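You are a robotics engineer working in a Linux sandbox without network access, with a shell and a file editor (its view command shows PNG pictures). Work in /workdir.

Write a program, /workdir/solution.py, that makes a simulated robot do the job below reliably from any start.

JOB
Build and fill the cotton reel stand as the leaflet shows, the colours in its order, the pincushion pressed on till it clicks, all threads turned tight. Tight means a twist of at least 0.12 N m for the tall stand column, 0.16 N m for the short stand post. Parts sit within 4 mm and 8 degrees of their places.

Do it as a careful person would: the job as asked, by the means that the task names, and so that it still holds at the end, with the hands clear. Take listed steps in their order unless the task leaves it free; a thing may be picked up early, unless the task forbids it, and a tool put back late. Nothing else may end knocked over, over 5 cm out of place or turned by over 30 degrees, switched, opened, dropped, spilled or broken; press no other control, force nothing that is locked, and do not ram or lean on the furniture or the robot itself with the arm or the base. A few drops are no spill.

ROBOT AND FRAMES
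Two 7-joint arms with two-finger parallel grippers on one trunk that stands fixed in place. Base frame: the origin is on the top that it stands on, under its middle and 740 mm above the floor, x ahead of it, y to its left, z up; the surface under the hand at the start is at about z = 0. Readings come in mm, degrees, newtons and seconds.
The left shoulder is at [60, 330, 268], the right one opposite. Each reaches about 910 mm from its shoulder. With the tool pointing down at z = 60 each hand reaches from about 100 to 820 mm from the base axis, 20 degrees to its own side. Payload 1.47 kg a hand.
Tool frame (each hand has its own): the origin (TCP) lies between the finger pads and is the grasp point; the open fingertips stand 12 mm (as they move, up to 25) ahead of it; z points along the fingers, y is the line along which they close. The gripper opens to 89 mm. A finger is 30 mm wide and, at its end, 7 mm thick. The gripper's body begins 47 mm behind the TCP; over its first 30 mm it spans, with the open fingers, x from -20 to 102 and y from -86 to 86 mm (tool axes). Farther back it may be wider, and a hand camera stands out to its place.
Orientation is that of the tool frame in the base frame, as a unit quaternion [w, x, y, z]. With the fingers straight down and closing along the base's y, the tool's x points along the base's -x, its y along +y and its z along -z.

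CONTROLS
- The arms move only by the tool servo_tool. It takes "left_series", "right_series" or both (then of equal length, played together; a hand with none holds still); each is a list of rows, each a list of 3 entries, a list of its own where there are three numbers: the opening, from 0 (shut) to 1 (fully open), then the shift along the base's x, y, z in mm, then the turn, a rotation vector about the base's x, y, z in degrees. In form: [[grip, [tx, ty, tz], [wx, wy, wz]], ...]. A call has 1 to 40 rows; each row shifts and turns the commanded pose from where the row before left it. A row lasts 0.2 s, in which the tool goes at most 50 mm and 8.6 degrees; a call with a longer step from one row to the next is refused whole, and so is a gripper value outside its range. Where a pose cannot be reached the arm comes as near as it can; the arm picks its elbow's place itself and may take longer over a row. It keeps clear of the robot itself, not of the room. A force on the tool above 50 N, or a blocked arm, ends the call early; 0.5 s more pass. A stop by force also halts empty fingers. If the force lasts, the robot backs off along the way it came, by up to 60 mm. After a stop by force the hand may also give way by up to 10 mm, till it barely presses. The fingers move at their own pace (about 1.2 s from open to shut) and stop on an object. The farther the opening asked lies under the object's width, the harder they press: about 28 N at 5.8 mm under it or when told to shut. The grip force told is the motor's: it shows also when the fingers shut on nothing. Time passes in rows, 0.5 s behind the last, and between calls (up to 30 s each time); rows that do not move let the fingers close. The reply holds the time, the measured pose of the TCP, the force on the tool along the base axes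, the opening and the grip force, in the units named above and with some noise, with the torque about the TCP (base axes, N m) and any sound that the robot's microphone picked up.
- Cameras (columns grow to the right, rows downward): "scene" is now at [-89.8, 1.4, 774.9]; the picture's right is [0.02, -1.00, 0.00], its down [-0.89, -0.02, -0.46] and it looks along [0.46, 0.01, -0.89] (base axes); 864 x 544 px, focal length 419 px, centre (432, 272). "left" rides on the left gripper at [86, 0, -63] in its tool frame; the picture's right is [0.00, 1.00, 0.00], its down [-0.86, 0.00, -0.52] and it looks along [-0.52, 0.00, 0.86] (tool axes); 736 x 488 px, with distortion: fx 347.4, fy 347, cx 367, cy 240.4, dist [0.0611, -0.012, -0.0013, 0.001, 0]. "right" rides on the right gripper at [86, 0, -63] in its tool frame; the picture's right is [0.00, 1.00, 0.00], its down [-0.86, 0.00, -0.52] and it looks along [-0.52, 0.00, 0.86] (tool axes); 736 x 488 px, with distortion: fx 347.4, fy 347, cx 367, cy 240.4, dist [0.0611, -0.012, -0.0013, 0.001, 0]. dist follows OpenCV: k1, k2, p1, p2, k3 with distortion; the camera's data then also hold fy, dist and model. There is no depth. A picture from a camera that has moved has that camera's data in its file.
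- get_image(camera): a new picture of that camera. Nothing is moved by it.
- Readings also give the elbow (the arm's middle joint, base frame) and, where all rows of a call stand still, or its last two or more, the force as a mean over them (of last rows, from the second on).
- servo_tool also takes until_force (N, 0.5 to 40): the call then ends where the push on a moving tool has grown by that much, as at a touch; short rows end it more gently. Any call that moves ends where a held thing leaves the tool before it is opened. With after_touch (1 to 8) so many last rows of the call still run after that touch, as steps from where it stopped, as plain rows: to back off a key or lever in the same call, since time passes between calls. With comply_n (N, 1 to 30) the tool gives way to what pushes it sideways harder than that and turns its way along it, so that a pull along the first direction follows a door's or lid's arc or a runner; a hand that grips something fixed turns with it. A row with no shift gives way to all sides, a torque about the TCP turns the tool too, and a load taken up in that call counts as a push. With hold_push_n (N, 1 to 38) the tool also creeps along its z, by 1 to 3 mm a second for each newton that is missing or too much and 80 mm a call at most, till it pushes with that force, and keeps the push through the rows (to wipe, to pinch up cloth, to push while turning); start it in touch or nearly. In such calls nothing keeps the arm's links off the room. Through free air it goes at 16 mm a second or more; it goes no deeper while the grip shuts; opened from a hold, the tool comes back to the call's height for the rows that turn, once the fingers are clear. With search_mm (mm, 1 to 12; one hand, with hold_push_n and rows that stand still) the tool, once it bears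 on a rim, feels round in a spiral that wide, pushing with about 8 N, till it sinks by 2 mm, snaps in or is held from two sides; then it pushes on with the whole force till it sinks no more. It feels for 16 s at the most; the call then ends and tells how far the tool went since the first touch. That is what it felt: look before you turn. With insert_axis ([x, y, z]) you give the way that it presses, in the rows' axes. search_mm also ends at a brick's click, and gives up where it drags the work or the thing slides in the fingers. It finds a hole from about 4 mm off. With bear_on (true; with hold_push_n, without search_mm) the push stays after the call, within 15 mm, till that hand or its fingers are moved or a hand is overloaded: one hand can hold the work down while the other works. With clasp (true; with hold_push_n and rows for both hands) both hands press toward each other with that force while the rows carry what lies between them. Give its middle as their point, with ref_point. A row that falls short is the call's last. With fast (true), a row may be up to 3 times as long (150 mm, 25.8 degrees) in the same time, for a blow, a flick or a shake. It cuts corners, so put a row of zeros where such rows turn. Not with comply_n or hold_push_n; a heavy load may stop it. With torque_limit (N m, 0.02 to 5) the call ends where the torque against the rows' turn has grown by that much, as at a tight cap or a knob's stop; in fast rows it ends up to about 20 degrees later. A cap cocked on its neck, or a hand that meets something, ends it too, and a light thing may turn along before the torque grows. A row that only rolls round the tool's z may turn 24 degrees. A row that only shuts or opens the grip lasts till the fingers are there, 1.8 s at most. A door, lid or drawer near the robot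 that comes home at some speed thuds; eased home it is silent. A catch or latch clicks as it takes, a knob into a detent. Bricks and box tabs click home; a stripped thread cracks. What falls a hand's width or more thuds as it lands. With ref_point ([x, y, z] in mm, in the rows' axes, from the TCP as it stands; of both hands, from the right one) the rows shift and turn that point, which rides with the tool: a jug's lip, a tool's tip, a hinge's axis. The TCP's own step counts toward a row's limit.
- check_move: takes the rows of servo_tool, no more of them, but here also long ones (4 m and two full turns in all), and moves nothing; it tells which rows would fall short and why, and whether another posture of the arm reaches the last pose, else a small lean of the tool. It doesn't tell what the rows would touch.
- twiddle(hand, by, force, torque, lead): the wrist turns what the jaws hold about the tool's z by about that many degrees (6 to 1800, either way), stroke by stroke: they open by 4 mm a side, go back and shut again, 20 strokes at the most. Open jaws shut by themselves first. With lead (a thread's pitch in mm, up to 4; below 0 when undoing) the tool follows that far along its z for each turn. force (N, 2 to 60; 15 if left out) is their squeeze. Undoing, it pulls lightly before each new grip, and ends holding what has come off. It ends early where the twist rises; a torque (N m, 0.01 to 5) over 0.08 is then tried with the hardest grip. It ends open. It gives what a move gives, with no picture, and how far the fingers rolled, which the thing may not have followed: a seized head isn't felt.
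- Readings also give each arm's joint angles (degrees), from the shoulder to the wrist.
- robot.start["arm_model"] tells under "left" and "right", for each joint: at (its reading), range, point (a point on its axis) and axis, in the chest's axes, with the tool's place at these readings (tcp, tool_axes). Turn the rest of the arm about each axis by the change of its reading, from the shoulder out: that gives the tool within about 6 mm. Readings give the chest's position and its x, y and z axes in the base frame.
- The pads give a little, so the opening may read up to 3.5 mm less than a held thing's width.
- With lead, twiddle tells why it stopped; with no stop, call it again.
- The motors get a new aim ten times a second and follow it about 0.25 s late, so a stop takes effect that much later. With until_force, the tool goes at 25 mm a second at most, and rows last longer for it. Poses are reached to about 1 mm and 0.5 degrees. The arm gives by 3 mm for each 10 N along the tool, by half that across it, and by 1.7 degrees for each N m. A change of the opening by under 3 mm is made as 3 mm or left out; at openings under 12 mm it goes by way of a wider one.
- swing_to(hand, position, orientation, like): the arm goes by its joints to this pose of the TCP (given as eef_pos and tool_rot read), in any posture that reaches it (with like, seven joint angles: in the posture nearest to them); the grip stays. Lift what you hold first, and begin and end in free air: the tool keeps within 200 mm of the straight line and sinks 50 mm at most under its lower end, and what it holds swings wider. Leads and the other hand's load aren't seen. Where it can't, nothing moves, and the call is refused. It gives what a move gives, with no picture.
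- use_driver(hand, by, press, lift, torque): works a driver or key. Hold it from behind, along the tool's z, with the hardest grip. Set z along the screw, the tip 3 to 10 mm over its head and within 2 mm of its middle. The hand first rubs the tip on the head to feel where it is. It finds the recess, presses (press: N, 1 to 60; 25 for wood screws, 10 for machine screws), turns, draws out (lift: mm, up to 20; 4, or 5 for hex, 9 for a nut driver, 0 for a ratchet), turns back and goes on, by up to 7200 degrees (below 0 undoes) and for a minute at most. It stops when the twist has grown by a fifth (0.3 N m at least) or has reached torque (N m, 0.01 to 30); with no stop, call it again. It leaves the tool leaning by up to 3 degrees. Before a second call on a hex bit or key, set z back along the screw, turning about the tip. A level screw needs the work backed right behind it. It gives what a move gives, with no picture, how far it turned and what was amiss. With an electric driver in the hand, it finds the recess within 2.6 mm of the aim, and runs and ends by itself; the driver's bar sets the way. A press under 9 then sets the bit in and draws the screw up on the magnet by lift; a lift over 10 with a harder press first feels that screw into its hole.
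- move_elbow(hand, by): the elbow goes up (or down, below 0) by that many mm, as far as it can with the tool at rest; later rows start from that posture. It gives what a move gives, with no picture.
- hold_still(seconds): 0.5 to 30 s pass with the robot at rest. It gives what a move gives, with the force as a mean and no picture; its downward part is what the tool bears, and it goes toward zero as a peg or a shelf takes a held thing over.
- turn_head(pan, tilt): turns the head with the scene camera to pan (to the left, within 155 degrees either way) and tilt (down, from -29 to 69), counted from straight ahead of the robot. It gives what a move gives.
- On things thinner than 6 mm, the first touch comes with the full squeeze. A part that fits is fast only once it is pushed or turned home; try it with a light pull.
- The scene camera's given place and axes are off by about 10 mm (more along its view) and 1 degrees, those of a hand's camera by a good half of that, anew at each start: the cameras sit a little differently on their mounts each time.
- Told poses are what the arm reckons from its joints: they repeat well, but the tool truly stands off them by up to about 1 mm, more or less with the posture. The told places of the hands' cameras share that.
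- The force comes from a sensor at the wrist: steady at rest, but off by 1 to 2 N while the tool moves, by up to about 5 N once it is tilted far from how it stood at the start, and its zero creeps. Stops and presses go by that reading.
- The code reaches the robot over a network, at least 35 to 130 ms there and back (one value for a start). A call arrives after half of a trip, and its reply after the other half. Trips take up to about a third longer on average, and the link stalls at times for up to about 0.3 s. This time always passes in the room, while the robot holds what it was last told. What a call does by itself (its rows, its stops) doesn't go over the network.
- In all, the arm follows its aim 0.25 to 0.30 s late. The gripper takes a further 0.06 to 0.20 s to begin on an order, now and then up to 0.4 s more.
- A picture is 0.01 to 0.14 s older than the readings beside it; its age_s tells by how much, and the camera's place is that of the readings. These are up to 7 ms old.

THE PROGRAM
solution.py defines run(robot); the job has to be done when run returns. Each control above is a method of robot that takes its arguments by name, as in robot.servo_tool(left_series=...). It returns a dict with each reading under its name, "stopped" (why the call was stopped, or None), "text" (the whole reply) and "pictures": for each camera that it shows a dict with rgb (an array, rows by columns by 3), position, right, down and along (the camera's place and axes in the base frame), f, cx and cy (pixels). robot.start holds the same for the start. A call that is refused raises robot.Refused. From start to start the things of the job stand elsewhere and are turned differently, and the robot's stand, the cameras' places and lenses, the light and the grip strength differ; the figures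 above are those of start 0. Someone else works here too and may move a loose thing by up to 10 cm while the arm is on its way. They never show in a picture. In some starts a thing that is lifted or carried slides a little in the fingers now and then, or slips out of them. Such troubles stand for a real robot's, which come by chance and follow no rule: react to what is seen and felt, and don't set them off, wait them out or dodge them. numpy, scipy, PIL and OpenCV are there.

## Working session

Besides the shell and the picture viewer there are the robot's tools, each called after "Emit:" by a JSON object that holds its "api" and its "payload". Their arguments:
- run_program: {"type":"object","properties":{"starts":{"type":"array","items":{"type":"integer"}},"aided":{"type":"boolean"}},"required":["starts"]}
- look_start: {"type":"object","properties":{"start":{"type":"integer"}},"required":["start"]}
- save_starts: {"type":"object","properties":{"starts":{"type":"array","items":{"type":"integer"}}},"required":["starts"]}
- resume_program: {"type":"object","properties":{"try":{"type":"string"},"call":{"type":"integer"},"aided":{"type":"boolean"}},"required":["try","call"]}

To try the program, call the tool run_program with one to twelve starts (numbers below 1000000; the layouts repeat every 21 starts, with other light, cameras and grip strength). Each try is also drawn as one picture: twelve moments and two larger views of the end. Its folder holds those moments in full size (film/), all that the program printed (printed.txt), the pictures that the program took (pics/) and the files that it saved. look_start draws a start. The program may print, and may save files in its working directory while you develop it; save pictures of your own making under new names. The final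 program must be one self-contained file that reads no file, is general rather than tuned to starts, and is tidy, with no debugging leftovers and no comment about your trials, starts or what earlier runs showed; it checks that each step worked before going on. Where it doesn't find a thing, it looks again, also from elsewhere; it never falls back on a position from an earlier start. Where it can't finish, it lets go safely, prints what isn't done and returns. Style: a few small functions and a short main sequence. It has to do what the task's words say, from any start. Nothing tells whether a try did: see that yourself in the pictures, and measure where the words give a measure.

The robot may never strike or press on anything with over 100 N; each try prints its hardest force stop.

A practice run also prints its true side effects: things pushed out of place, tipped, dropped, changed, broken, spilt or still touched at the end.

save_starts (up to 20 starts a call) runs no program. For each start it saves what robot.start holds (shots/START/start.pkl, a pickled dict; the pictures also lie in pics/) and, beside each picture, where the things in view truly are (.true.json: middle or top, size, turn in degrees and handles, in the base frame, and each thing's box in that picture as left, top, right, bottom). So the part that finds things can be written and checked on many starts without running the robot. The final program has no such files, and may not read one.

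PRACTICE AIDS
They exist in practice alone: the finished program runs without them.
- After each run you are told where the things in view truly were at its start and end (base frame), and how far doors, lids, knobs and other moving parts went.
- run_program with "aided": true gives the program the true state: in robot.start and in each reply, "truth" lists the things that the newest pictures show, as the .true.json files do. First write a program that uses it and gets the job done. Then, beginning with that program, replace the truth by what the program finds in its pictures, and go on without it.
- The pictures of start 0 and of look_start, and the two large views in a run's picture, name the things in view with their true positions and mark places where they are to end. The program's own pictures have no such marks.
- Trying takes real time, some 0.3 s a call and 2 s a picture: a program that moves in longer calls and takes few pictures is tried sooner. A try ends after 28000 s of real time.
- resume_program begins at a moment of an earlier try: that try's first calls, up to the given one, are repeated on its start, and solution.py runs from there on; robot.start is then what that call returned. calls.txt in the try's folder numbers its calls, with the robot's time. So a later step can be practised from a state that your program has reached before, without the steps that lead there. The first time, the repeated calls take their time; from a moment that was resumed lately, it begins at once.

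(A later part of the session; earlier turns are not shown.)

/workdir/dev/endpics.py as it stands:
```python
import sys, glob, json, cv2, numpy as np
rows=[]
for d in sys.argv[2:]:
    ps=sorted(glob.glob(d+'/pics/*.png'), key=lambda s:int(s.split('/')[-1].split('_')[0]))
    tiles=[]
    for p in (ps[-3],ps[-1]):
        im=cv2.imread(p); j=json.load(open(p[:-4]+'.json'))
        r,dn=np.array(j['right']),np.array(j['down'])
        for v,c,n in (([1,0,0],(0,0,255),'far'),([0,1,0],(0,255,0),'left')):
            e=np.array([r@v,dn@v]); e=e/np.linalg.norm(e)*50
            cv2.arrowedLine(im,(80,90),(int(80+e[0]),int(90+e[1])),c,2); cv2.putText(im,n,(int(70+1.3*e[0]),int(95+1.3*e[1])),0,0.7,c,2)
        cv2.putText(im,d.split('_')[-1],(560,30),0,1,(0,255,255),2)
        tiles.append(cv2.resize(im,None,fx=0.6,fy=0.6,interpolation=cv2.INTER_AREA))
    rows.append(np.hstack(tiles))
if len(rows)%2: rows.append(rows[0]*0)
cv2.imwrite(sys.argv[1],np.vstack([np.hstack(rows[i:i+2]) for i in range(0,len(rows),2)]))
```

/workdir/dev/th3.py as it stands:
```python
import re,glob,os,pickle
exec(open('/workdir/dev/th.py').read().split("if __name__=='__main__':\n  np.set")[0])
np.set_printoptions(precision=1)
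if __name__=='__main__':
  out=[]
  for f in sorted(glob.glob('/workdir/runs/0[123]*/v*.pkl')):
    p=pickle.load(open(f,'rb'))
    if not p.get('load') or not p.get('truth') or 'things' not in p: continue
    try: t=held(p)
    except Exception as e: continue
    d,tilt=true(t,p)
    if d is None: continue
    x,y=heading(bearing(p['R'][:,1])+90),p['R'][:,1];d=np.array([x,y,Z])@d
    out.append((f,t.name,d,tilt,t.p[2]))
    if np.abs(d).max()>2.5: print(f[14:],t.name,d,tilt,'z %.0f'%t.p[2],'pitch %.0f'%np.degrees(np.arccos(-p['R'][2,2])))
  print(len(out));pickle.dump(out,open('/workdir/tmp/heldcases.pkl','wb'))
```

View /workdir/tmp/end64.png

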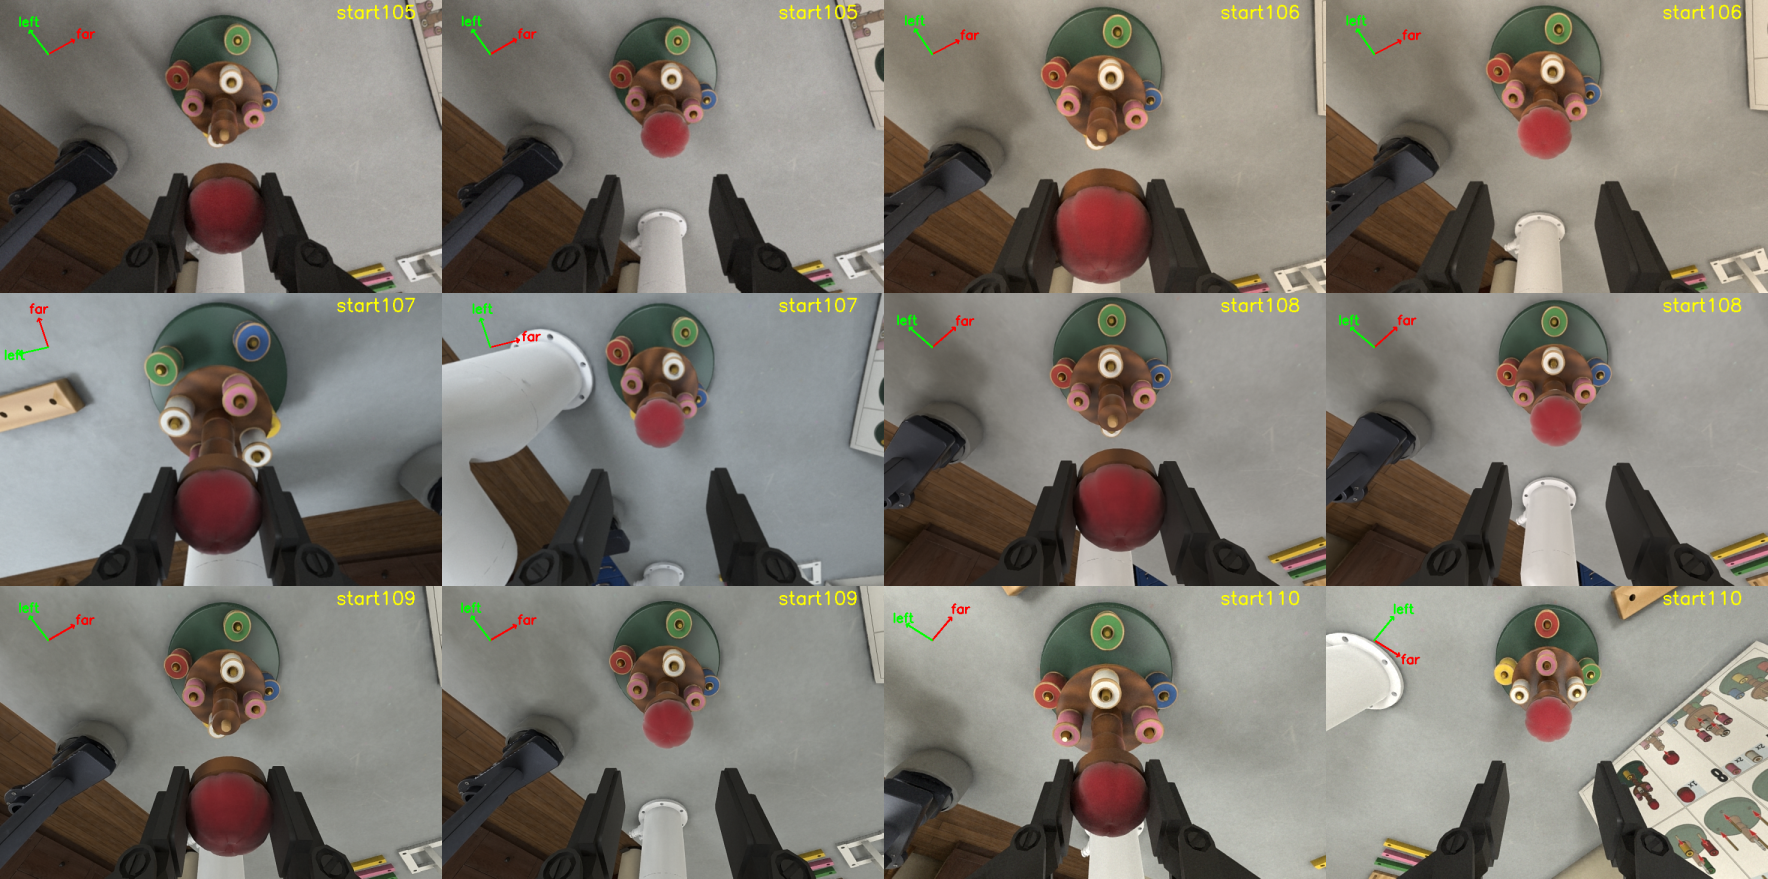

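View /workdir/runs/064_start106/film.png

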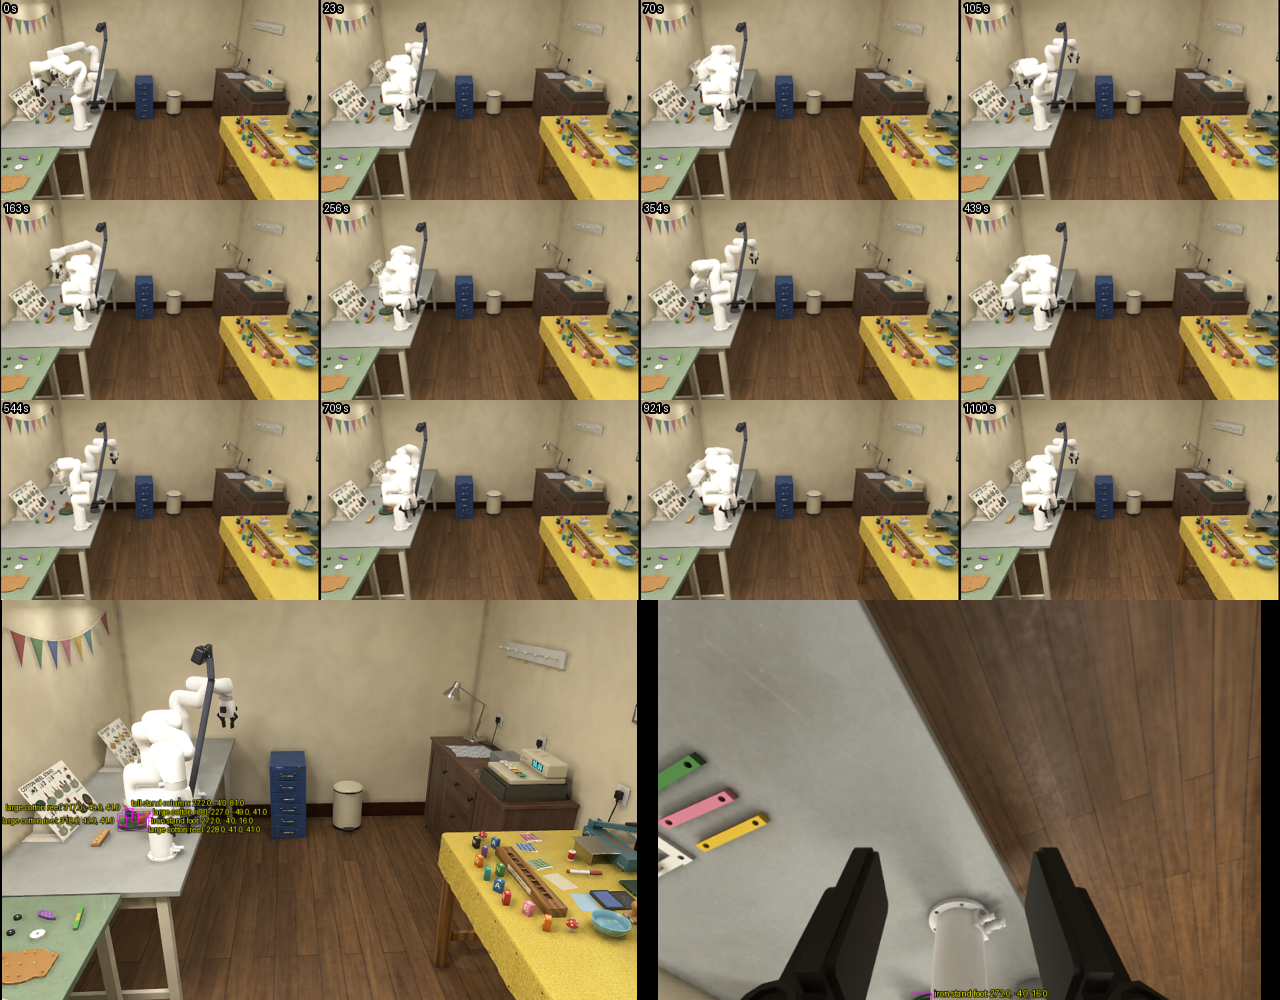

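Emit:
{"api": "run_program", "payload": {"starts": [111,112,113,114,115,116]}}

```text
start 111: the program ran to its end; ended at 1061 s after 594 calls; force stops 0; side effects: none; picture: runs/065_start111/film.png
truly, at the start (base frame, mm): iron stand foot middle [261.0, -18.0, 16.0], turned -90.0 degrees; brass reel pin middle [305.0, 254.0, 37.0], turned 76.0 degrees; brass reel pin middle [297.0, 221.0, 37.0], turned 76.0 degrees; brass reel pin middle [289.0, 188.0, 37.0], turned 76.0 degrees; brass reel pin middle [280.0, 155.0, 37.0], turned 76.0 degrees; large cotton reel middle [427.0, 55.0, 21.0], turned -13.0 degrees; large cotton reel middle [469.0, 200.0, 21.0], turned -31.0 degrees; large cotton reel middle [157.0, 216.0, 21.0], turned -2.0 degrees; upper tier plate middle [430.0, -33.0, 21.0], turned 80.0 degrees; small cotton reel middle [476.0, -231.0, 14.0], turned -170.0 degrees; small cotton reel middle [355.0, -169.0, 14.0], turned 150.0 degrees; short stand post middle [320.0, -238.0, 31.0], turned -76.0 degrees; pincushion middle [432.0, -172.0, 18.0], turned -156.0 degrees; reel stand leaflet middle [630.0, -105.0, 133.0], turned -95.0 degrees; pin block middle [293.0, 205.0, 11.0], turned -104.0 degrees
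truly, at the end (base frame, mm): iron stand foot middle [261.0, -19.0, 16.0], turned -90.0 degrees; brass reel pin middle [306.0, -63.0, 38.0], turned 16.0 degrees; brass reel pin middle [215.0, 26.0, 38.0], turned 91.0 degrees; brass reel pin middle [306.0, 27.0, 38.0], turned 83.0 degrees; large cotton reel middle [307.0, -64.0, 41.0], turned -14.0 degrees; large cotton reel middle [306.0, 26.0, 41.0], turned -73.0 degrees; large cotton reel middle [215.0, 25.0, 41.0], turned 30.0 degrees; large cotton reel middle [215.0, -64.0, 41.0], turned -16.0 degrees; upper tier plate middle [261.0, -19.0, 126.0], turned 92.0 degrees; small cotton reel middle [238.0, 3.0, 127.0], turned 6.0 degrees; small cotton reel middle [283.0, 5.0, 127.0], turned 180.0 degrees; tall stand column middle [261.0, -19.0, 81.0], turned 33.0 degrees
the stand is built

start 112: the program ran to its end; ended at 1040 s after 581 calls; force stops 0; side effects: none; picture: runs/065_start112/film.png
truly, at the start (base frame, mm): iron stand foot middle [241.0, 33.0, 16.0], turned -91.0 degrees; brass reel pin middle [326.0, 287.0, 37.0], turned 81.0 degrees; brass reel pin middle [321.0, 253.0, 37.0], turned 81.0 degrees; brass reel pin middle [316.0, 219.0, 37.0], turned 81.0 degrees; brass reel pin middle [311.0, 186.0, 37.0], turned 81.0 degrees; large cotton reel middle [403.0, 253.0, 21.0], turned 91.0 degrees; large cotton reel middle [211.0, 267.0, 21.0], turned 174.0 degrees; upper tier plate middle [410.0, -3.0, 21.0], turned -80.0 degrees; small cotton reel middle [361.0, -231.0, 14.0], turned 95.0 degrees; small cotton reel middle [442.0, -151.0, 14.0], turned 156.0 degrees; small cotton reel middle [363.0, -346.0, 14.0], turned 111.0 degrees; small cotton reel middle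 [378.0, -113.0, 14.0], turned -44.0 degrees; tall stand column middle [119.0, -143.0, 61.0], turned -112.0 degrees; short stand post middle [93.0, 7.0, 31.0], turned 84.0 degrees; reel stand leaflet middle [596.0, 46.0, 133.0], turned -91.0 degrees; pin block middle [319.0, 236.0, 11.0], turned -99.0 degrees
truly, at the end (base frame, mm): iron stand foot middle [241.0, 34.0, 16.0], turned -91.0 degrees; brass reel pin middle [285.0, -13.0, 38.0], turned 13.0 degrees; brass reel pin middle [195.0, -11.0, 38.0], turned 59.0 degrees; brass reel pin middle [196.0, 80.0, 38.0], turned 88.0 degrees; large cotton reel middle [285.0, -13.0, 41.0], turned -145.0 degrees; large cotton reel middle [287.0, 77.0, 41.0], turned 30.0 degrees; large cotton reel middle [196.0, 80.0, 41.0], turned 65.0 degrees; large cotton reel middle [195.0, -10.0, 41.0], turned 113.0 degrees; upper tier plate middle [241.0, 34.0, 126.0], turned -89.0 degrees; small cotton reel middle [264.0, 57.0, 127.0], turned 49.0 degrees; small cotton reel middle [218.0, 56.0, 127.0], turned -131.0 degrees; small cotton reel middle [218.0, 9.0, 127.0], turned -106.0 degrees; tall stand column middle [241.0, 34.0, 81.0], turned -113.0 degrees; short stand post middle [241.0, 34.0, 162.0], turned 30.0 degrees
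the stand is built

start 113: the program ran to its end; ended at 1070 s after 599 calls; force stops 0; side effects: none; picture: runs/065_start113/film.png
truly, at the start (base frame, mm): iron stand foot middle [306.0, -26.0, 16.0], turned -107.0 degrees; large cotton reel middle [253.0, 206.0, 21.0], turned 34.0 degrees; large cotton reel middle [311.0, 276.0, 21.0], turned -125.0 degrees; large cotton reel middle [67.0, 181.0, 21.0], turned 14.0 degrees; upper tier plate middle [437.0, -217.0, 21.0], turned 61.0 degrees; small cotton reel middle [314.0, 143.0, 14.0], turned 50.0 degrees; small cotton reel middle [182.0, -187.0, 14.0], turned -83.0 degrees; small cotton reel middle [116.0, -100.0, 14.0], turned 58.0 degrees; tall stand column middle [461.0, 41.0, 61.0], turned 6.0 degrees; short stand post middle [510.0, -62.0, 31.0], turned -70.0 degrees; pincushion middle [274.0, -269.0, 18.0], turned 126.0 degrees; pin block middle [415.0, 207.0, 11.0], turned -81.0 degrees; reel stand leaflet middle [642.0, -88.0, 133.0], turned -90.0 degrees
truly, at the end (base frame, mm): iron stand foot middle [307.0, -26.0, 16.0], turned -107.0 degrees; brass reel pin middle [276.0, 31.0, 38.0], turned 133.0 degrees; brass reel pin middle [251.0, -56.0, 38.0], turned 58.0 degrees; brass reel pin middle [337.0, -82.0, 38.0], turned 28.0 degrees; large cotton reel middle [337.0, -82.0, 41.0], turned 47.0 degrees; large cotton reel middle [364.0, 4.0, 41.0], turned 129.0 degrees; large cotton reel middle [277.0, 31.0, 41.0], turned -14.0 degrees; large cotton reel middle [251.0, -56.0, 41.0], turned 12.0 degrees; upper tier plate middle [306.0, -25.0, 126.0], turned 76.0 degrees; small cotton reel middle [290.0, 4.0, 127.0], turned 108.0 degrees; small cotton reel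 middle [278.0, -43.0, 127.0], turned -53.0 degrees; tall stand column middle [307.0, -26.0, 81.0], turned -27.0 degrees; short stand post middle [307.0, -26.0, 162.0], turned -17.0 degrees
the stand is built

start 114: the program ran to its end; ended at 1119 s after 610 calls; force stops 0; side effects: none; picture: runs/065_start114/film.png
truly, at the start (base frame, mm): iron stand foot middle [153.0, -15.0, 16.0], turned 95.0 degrees; brass reel pin middle [381.0, 199.0, 37.0], turned 95.0 degrees; brass reel pin middle [384.0, 165.0, 37.0], turned 95.0 degrees; brass reel pin middle [386.0, 131.0, 37.0], turned 95.0 degrees; brass reel pin middle [389.0, 97.0, 37.0], turned 95.0 degrees; large cotton reel middle [270.0, 147.0, 21.0], turned 173.0 degrees; large cotton reel middle [401.0, -65.0, 21.0], turned 11.0 degrees; large cotton reel middle [344.0, -73.0, 21.0], turned 91.0 degrees; upper tier plate middle [403.0, -174.0, 21.0], turned 170.0 degrees; small cotton reel middle [256.0, -160.0, 14.0], turned -6.0 degrees; small cotton reel middle [328.0, 97.0, 14.0], turned -79.0 degrees; small cotton reel middle [315.0, -198.0, 14.0], turned 157.0 degrees; small cotton reel middle [500.0, -39.0, 14.0], turned -115.0 degrees; tall stand column middle [482.0, 193.0, 61.0], turned 49.0 degrees; short stand post middle [361.0, 32.0, 31.0], turned 123.0 degrees; pin block middle [385.0, 148.0, 11.0], turned -85.0 degrees
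truly, at the end (base frame, mm): iron stand foot middle [153.0, -15.0, 16.0], turned 95.0 degrees; brass reel pin middle [194.0, 34.0, 38.0], turned 65.0 degrees; brass reel pin middle [112.0, -65.0, 38.0], turned 81.0 degrees; brass reel pin middle [202.0, -56.0, 38.0], turned -58.0 degrees; large cotton reel middle [203.0, -56.0, 41.0], turned 152.0 degrees; large cotton reel middle [194.0, 33.0, 41.0], turned 118.0 degrees; large cotton reel middle [112.0, -65.0, 41.0], turned 125.0 degrees; upper tier plate middle [154.0, -16.0, 126.0], turned -82.0 degrees; small cotton reel middle [180.0, -36.0, 127.0], turned 30.0 degrees; small cotton reel middle [174.0, 10.0, 127.0], turned -44.0 degrees; small cotton reel middle [133.0, -42.0, 127.0], turned -54.0 degrees; tall stand column middle [153.0, -15.0, 81.0], turned 39.0 degrees; short stand post middle [153.0, -15.0, 162.0], turned 106.0 degrees
the small white reel 2 was not where it had been
the stand is built

start 115: the program ran to its end; ended at 1098 s after 599 calls; force stops 0; side effects: none; picture: runs/065_start115/film.png
truly, at the start (base frame, mm): iron stand foot middle [316.0, 53.0, 16.0], turned -73.0 degrees; brass reel pin middle [369.0, 302.0, 37.0], turned 75.0 degrees; brass reel pin middle [360.0, 270.0, 37.0], turned 75.0 degrees; brass reel pin middle [351.0, 237.0, 37.0], turned 75.0 degrees; brass reel pin middle [343.0, 204.0, 37.0], turned 75.0 degrees; large cotton reel middle [287.0, 362.0, 21.0], turned -68.0 degrees; large cotton reel middle [176.0, 280.0, 21.0], turned 137.0 degrees; large cotton reel middle [475.0, 123.0, 21.0], turned -132.0 degrees; upper tier plate middle [465.0, 270.0, 21.0], turned 85.0 degrees; small cotton reel middle [134.0, -36.0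, 14.0], turned -174.0 degrees; small cotton reel middle [388.0, -258.0, 14.0], turned -160.0 degrees; tall stand column middle [233.0, 212.0, 61.0], turned 125.0 degrees; short stand post middle [493.0, -24.0, 31.0], turned 72.0 degrees; pincushion middle [170.0, -95.0, 18.0], turned -88.0 degrees; pin block middle [356.0, 253.0, 11.0], turned -105.0 degrees; reel stand leaflet middle [640.0, 87.0, 133.0], turned -87.0 degrees
truly, at the end (base frame, mm): iron stand foot middle [316.0, 53.0, 16.0], turned -73.0 degrees; brass reel pin middle [372.0, 23.0, 38.0], turned 76.0 degrees; brass reel pin middle [286.0, -3.0, 38.0], turned -72.0 degrees; brass reel pin middle [259.0, 83.0, 38.0], turned 107.0 degrees; large cotton reel middle [372.0, 22.0, 41.0], turned -81.0 degrees; large cotton reel middle [346.0, 109.0, 41.0], turned 153.0 degrees; large cotton reel middle [260.0, 84.0, 41.0], turned 82.0 degrees; large cotton reel middle [286.0, -4.0, 41.0], turned -161.0 degrees; upper tier plate middle [316.0, 53.0, 126.0], turned 108.0 degrees; small cotton reel middle [286.0, 67.0, 127.0], turned -112.0 degrees; small cotton reel middle [332.0, 82.0, 127.0], turned -5.0 degrees; small cotton reel middle [301.0, 23.0, 127.0], turned -172.0 degrees; tall stand column middle [316.0, 53.0, 81.0], turned 69.0 degrees; short stand post middle [316.0, 53.0, 162.0], turned 142.0 degrees
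the stand is built

start 116: the program ran to its end; ended at 2266 s after 1005 calls; force stops 0; side effects: none; picture: runs/065_start116/film.png
truly, at the start (base frame, mm): iron stand foot middle [292.0, -7.0, 16.0], turned -90.0 degrees; brass reel pin middle [385.0, 212.0, 37.0], turned 61.0 degrees; brass reel pin middle [368.0, 182.0, 37.0], turned 61.0 degrees; brass reel pin middle [352.0, 152.0, 37.0], turned 61.0 degrees; brass reel pin middle [335.0, 123.0, 37.0], turned 61.0 degrees; large cotton reel middle [482.0, 116.0, 21.0], turned -157.0 degrees; large cotton reel middle [202.0, 268.0, 21.0], turned 92.0 degrees; large cotton reel middle [51.0, 103.0, 21.0], turned 145.0 degrees; large cotton reel middle [510.0, 252.0, 21.0], turned 25.0 degrees; upper tier plate middle [457.0, -33.0, 21.0], turned -79.0 degrees; small cotton reel middle [70.0, -83.0, 14.0], turned 82.0 degrees; small cotton reel middle [414.0, -171.0, 14.0], turned -85.0 degrees; short stand post middle [355.0, -163.0, 31.0], turned 139.0 degrees; pincushion middle [375.0, -243.0, 18.0], turned -99.0 degrees; pin block middle [360.0, 167.0, 11.0], turned -119.0 degrees; reel stand leaflet middle [640.0, -31.0, 133.0], turned -89.0 degrees
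truly, at the end (base frame, mm): iron stand foot middle [292.0, -7.0, 16.0], turned -90.0 degrees; brass reel pin middle [338.0, -52.0, 38.0], turned 60.0 degrees; brass reel pin middle [337.0, 38.0, 38.0], turned 75.0 degrees; large cotton reel middle [482.0, 116.0, 21.0], turned -157.0 degrees; large cotton reel middle [202.0, 268.0, 21.0], turned 92.0 degrees; large cotton reel middle [606.0, 234.0, 21.0], turned 12.0 degrees; upper tier plate middle [457.0, -33.0, 21.0], turned -79.0 degrees; small cotton reel middle [70.0, -83.0, 14.0], turned 82.0 degrees; tall stand column middle [292.0, -7.0, 81.0], turned 68.0 degrees; pincushion middle [375.0, -243.0, 18.0], turned -99.0 degrees
the large yellow reel is not to be found
the large yellow reel is not to be found
the large yellow reel is not to be found
the large yellow reel is not to be found
the large yellow reel is not to be found
the large yellow reel is not to be found
the large yellow reel is not to be found
the large yellow reel is not to be found
not done: large yellow reel, large red reel, large green reel, large blue reel, upper tier plate, short stand post, small white reel 1, small white reel 2, small pink reel 1, small pink reel 2, pincushion
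```

```bash
cd /workdir && python3 dev/endpics.py tmp/end65.png runs/065_start11[1-5]; ls runs/065_start116/pics | wc -l; ls runs/065_start116/pics | sed -n 40,75p | tr '\n' ' '; cat dev/mont.py
```

```text
502
076_left.png 079_left.json 079_left.png 083_left.json 083_left.png 086_left.json 086_left.png 097_right.json 097_right.png 1001_right.json 1001_right.png 1004_right.json 1004_right.png 1007_right.json 1007_right.png 100_right.json 100_right.png 1010_right.json 1010_right.png 1016_left.json 1016_left.png 1019_left.json 1019_left.png 1023_left.json 1023_left.png 1027_right.json 1027_right.png 1030_right.json 1030_right.png 1033_right.json 1033_right.png 1040_left.json 1040_left.png 1043_left.json 1043_left.png 1046_left.json import sys, glob, cv2, numpy as np
out,d,lo,hi=sys.argv[1],sys.argv[2],int(sys.argv[3]),int(sys.argv[4]); sc=float(sys.argv[5]) if len(sys.argv)>5 else 0.5
num=lambda s:int(s.split('/')[-1].split('_')[0])
ps=[p for p in sorted(glob.glob(d+'/pics/*.png'),key=num) if lo<=num(p)<=hi and 'scene' not in p]
t=[]
for p in ps:
    im=cv2.resize(cv2.imread(p),None,fx=sc,fy=sc,interpolation=cv2.INTER_AREA); cv2.putText(im,p.split('/')[-1][:-4],(4,16),0,0.55,(0,255,255),2); t.append(im)
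n=max(1,int(1500/t[0].shape[1]))
while len(t)%n: t.append(t[0]*0)
cv2.imwrite(out,np.vstack([np.hstack(t[i:i+n]) for i in range(0,len(t),n)])); print(len(ps))
```

View /workdir/tmp/end65.png

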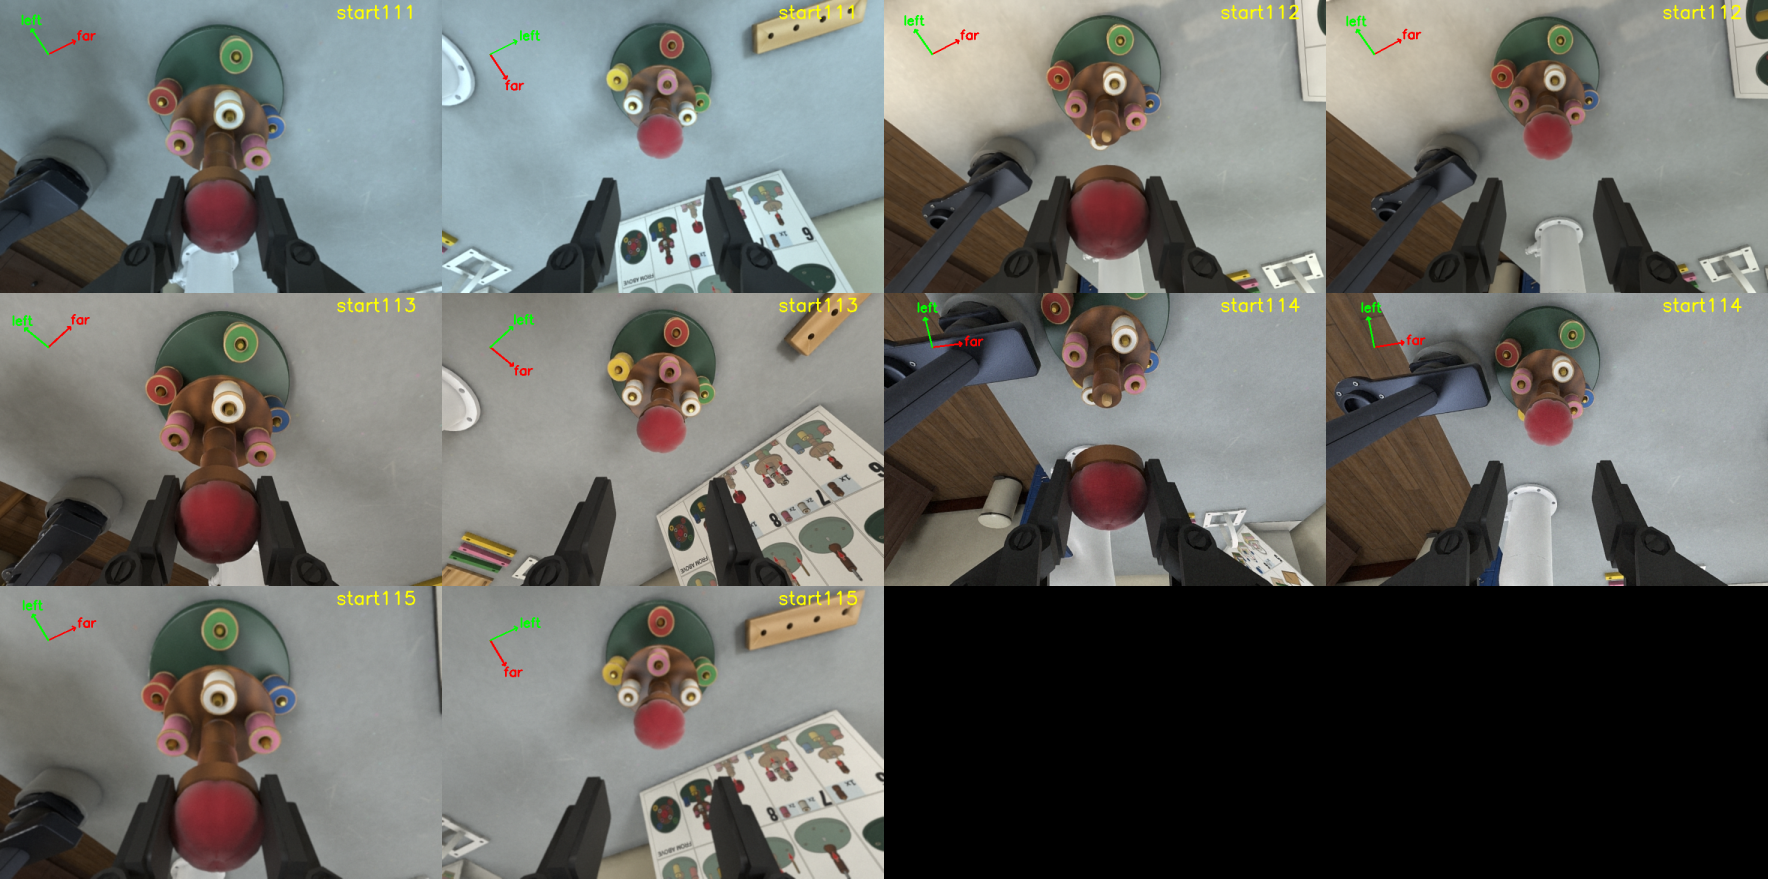

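```bash
cd /workdir && ls runs/065_start116/pics/*.png | sed 's/.*\///' | sort -n | sed -n 44,75p | tr '\n' ' '; python3 dev/mont.py tmp/m.png runs/065_start116 240 330 0.4; sed -n 228,262p runs/065_start116/calls.txt | tr '\n' ';'
```

```text
240_right.png 251_left.png 254_left.png 264_left.png 270_left.png 275_left.png 281_left.png 284_left.png 288_left.png 292_left.png 295_left.png 300_right.png 303_right.png 306_right.png 311_right.png 314_right.png 317_right.png 320_right.png 323_right.png 326_right.png 329_right.png 336_left.png 339_left.png 342_left.png 346_right.png 349_right.png 352_right.png 360_left.png 363_left.png 366_left.png 372_right.png 375_right.png 21
228 456.4 s servo_tool;229 458.1 s servo_tool;230 460.4 s swing_to;231 460.4 s check_move;232 462.5 s servo_tool;233 463.6 s hold_still;234 463.6 s get_image;235 464.7 s servo_tool;236 465.8 s servo_tool;237 468.7 s servo_tool;238 469.7 s hold_still;239 469.8 s get_image;240 471.2 s servo_tool;241 472.3 s servo_tool;242 473.3 s servo_tool;243 474.3 s hold_still;244 474.4 s get_image;245 477.2 s servo_tool;246 481.4 s swing_to;247 481.4 s check_move;248 482.8 s servo_tool;249 483.9 s hold_still;250 483.9 s get_image;251 485.1 s servo_tool;252 486.2 s hold_still;253 486.2 s get_image;254 488.0 s servo_tool;255 491.6 s swing_to;256 492.7 s hold_still;257 492.7 s get_image;258 494.6 s swing_to;259 495.6 s hold_still;260 495.6 s get_image;261 498.1 s swing_to;262 499.1 s hold_still;
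```

View /workdir/tmp/m.png

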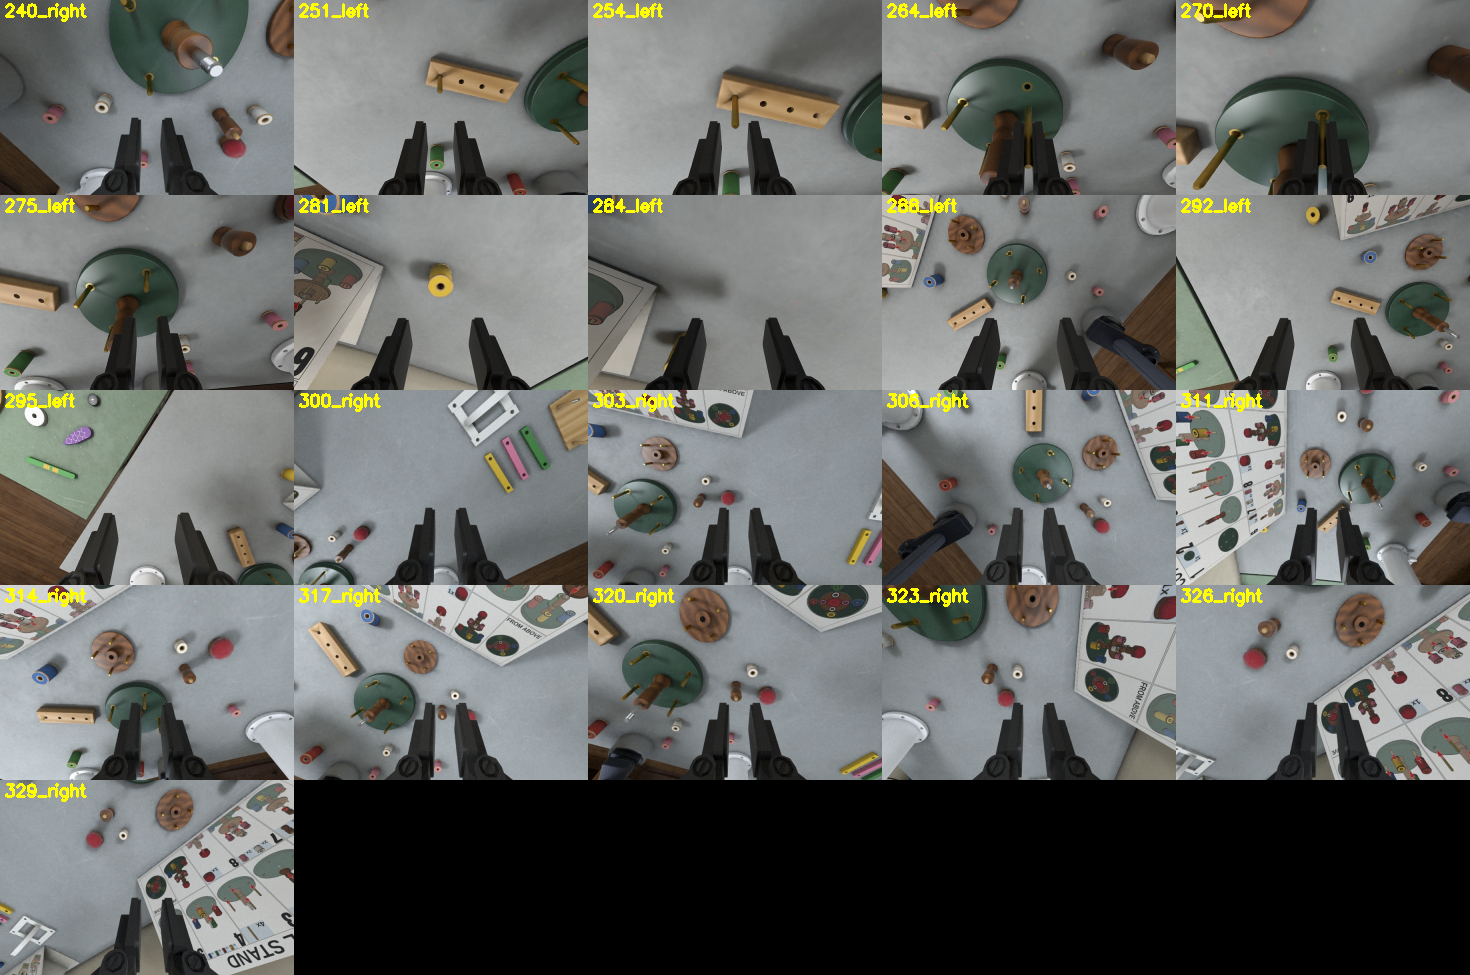

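```bash
cd /workdir && ls -t dev | head -20 | tr '\n' ' '; grep -l "json" dev/*.py | tr '\n' ' '; cat runs/065_start116/pics/292_left.json; head -30 runs/060_start97/solution.py >/dev/null; sed -n '/^def experiment/,$p' runs/060_start97/solution.py | cut -c1-200; cat dev/tg.py | head -40
```

```text
tpin2.py tpin.py tsurv2.py tg.py mkresume.py tstand.py tc.py th6.py tsurv3.py th5.py tw.py e20.py mont.py endpics.py e19.py tsearch.py trank.py tcache.py tf.py mc2.py dev/endpics.py dev/lay.py dev/tc.py dev/tp.py {"position": [526.7, 230.3, 414.1], "right": [-0.2083, -0.9781, 0.002], "down": [-0.9389, 0.2004, 0.2796], "along": [-0.2738, 0.0564, -0.9602], "f": 347.4, "cx": 367.0, "cy": 240.4, "fy": 347.0, "dist": [0.0611, -0.012, -0.0013, 0.001, 0], "model": "radial", "age_s": 0.031}def experiment(robot):
    job = Job(robot); _S.job = job
    things, mounts, load = {'head pole': ([0.0, 0.0, 0.0], [[1.0, 0.0, 0.0], [0.0, 1.0, 0.0], [0.0, 0.0, 1.0]]), 'arm base left': ([59.9, 330.0, 0.0], [[1.0, 0.0, 0.0], [0.0, 1.0, 0.0], [0.0, 0.0, 1.0
    for arm in job.arms: arm.mount = np.array(mounts[arm.hand]); arm.opening = arm.width
    job.arm = job.arms[1]
    for k, t in enumerate([job.foot, job.block] + [s.part for s in job.steps]):
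        if t.name not in things: job.forget(t); continue
        t.p, t.R = map(np.array, things[t.name])
        if 2 <= k < 2 + 15: job.forget(t); job.foot.riders.append(t)
        elif t.name in load: job.forget(t); job.arm.load = t; job.arm.opening = 0
        elif t in job.block.riders and t.tilt < 5 and job.block.distance(t.p) < 0: pass
        elif k: job.forget(t); job.found.append(t)
    job.far = 530; job.forget(job.steps[-1].part)
    left = job.steps[15:]
    while left and persist(robot, job.do, left[0]): left.pop(0)
    persist(robot, job.leave)
    print("not done: " + ", ".join(step.part.name for step in left) if left else "the stand is built")
"""offline planner for a lying part: tg.py RUNDIR CALL name x y z(middle) tilt dir"""
import types
exec(open('/workdir/dev/th3.py').read().split("if __name__=='__main__':\n  out")[0])
for n in 'c_motion','d_plan','e_job': exec(open(f'/workdir/src/{n}.py').read())
def mkjob(p):
    R=types.SimpleNamespace(start=pickle.load(open('/workdir/shots/0/start.pkl','rb')))
    job=Job(R);job.found=[t for t in (thing(*u) for u in p['things']) if t and t.name[:3] not in('arm','hea')]
    job.foot=[t for t in job.found if t.name=='foot'][0];job.block.riders.clear();job.fixtures[0]=job.foot;job.found.remove(job.foot)
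    job.far=max([475]+[t.p[0]+t.shape.radius+20 for t in job.found if t.tilt<1]);return job
if __name__=='__main__':
    d,n,name=sys.argv[1:4];x,y,z,tilt,dr=map(float,sys.argv[4:9])
    f=[f for f in sorted(glob.glob(f'/workdir/runs/{d}/v*.pkl')) if int(f[-10:-6])<=int(n)][-1]
    job=mkjob(pickle.load(open(f,'rb')));R=attitude(dr,tilt);t=thing(name,STILL,R);t=t.at(np.array([x,y,z])-t.middle)
    job.found=[o for o in job.found if np.linalg.norm(o.middle-t.middle)>6]
    goal=t.at(job.foot.world(RINGS[0]-14*Z),job.foot.R);t0=time.time()
    for G in job.grips(t,goal),job.grips(t): print([(g.arm.hand[0],g.pitch,int(bearing(g.part.R[:,2])),round(g.cost)) for g in G],time.time()-t0)
    if len(sys.argv)>9:
        O=job.others(t);print([(o.name[:9],o.middle.round()) for o in O if apart(o.p,t.p)<150],job.far)
        for arm,(end,pitch,fs,c) in product(job.arms,ways_to_grip(t)):
            p,R=grip_pose(end,180,pitch);co=p+hand_corners(t.width+14).reshape(-1,3)@R.T
            near=min(O,key=lambda o:clearance(p,R,t.width+14,[o]))
            print(arm.hand[0],pitch,int(bearing(end.R[:,2])),np.round(arm.posture(p,R)),np.round(arm.posture(p*[1,1,0]+300*Z,upright(R))),'clear %.0f'%clearance(p,R,t.width+14,O),near.name,'far %.0f'%(job.far+.4*co[:,2]-co[:,0]).min(),'z %.1f'%co[:,2].min(),'self %.1f'%clearance(p,R,t.width+14,[end]),awkwardness(arm,p,R,end,t.width+14,O,job.far))
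```

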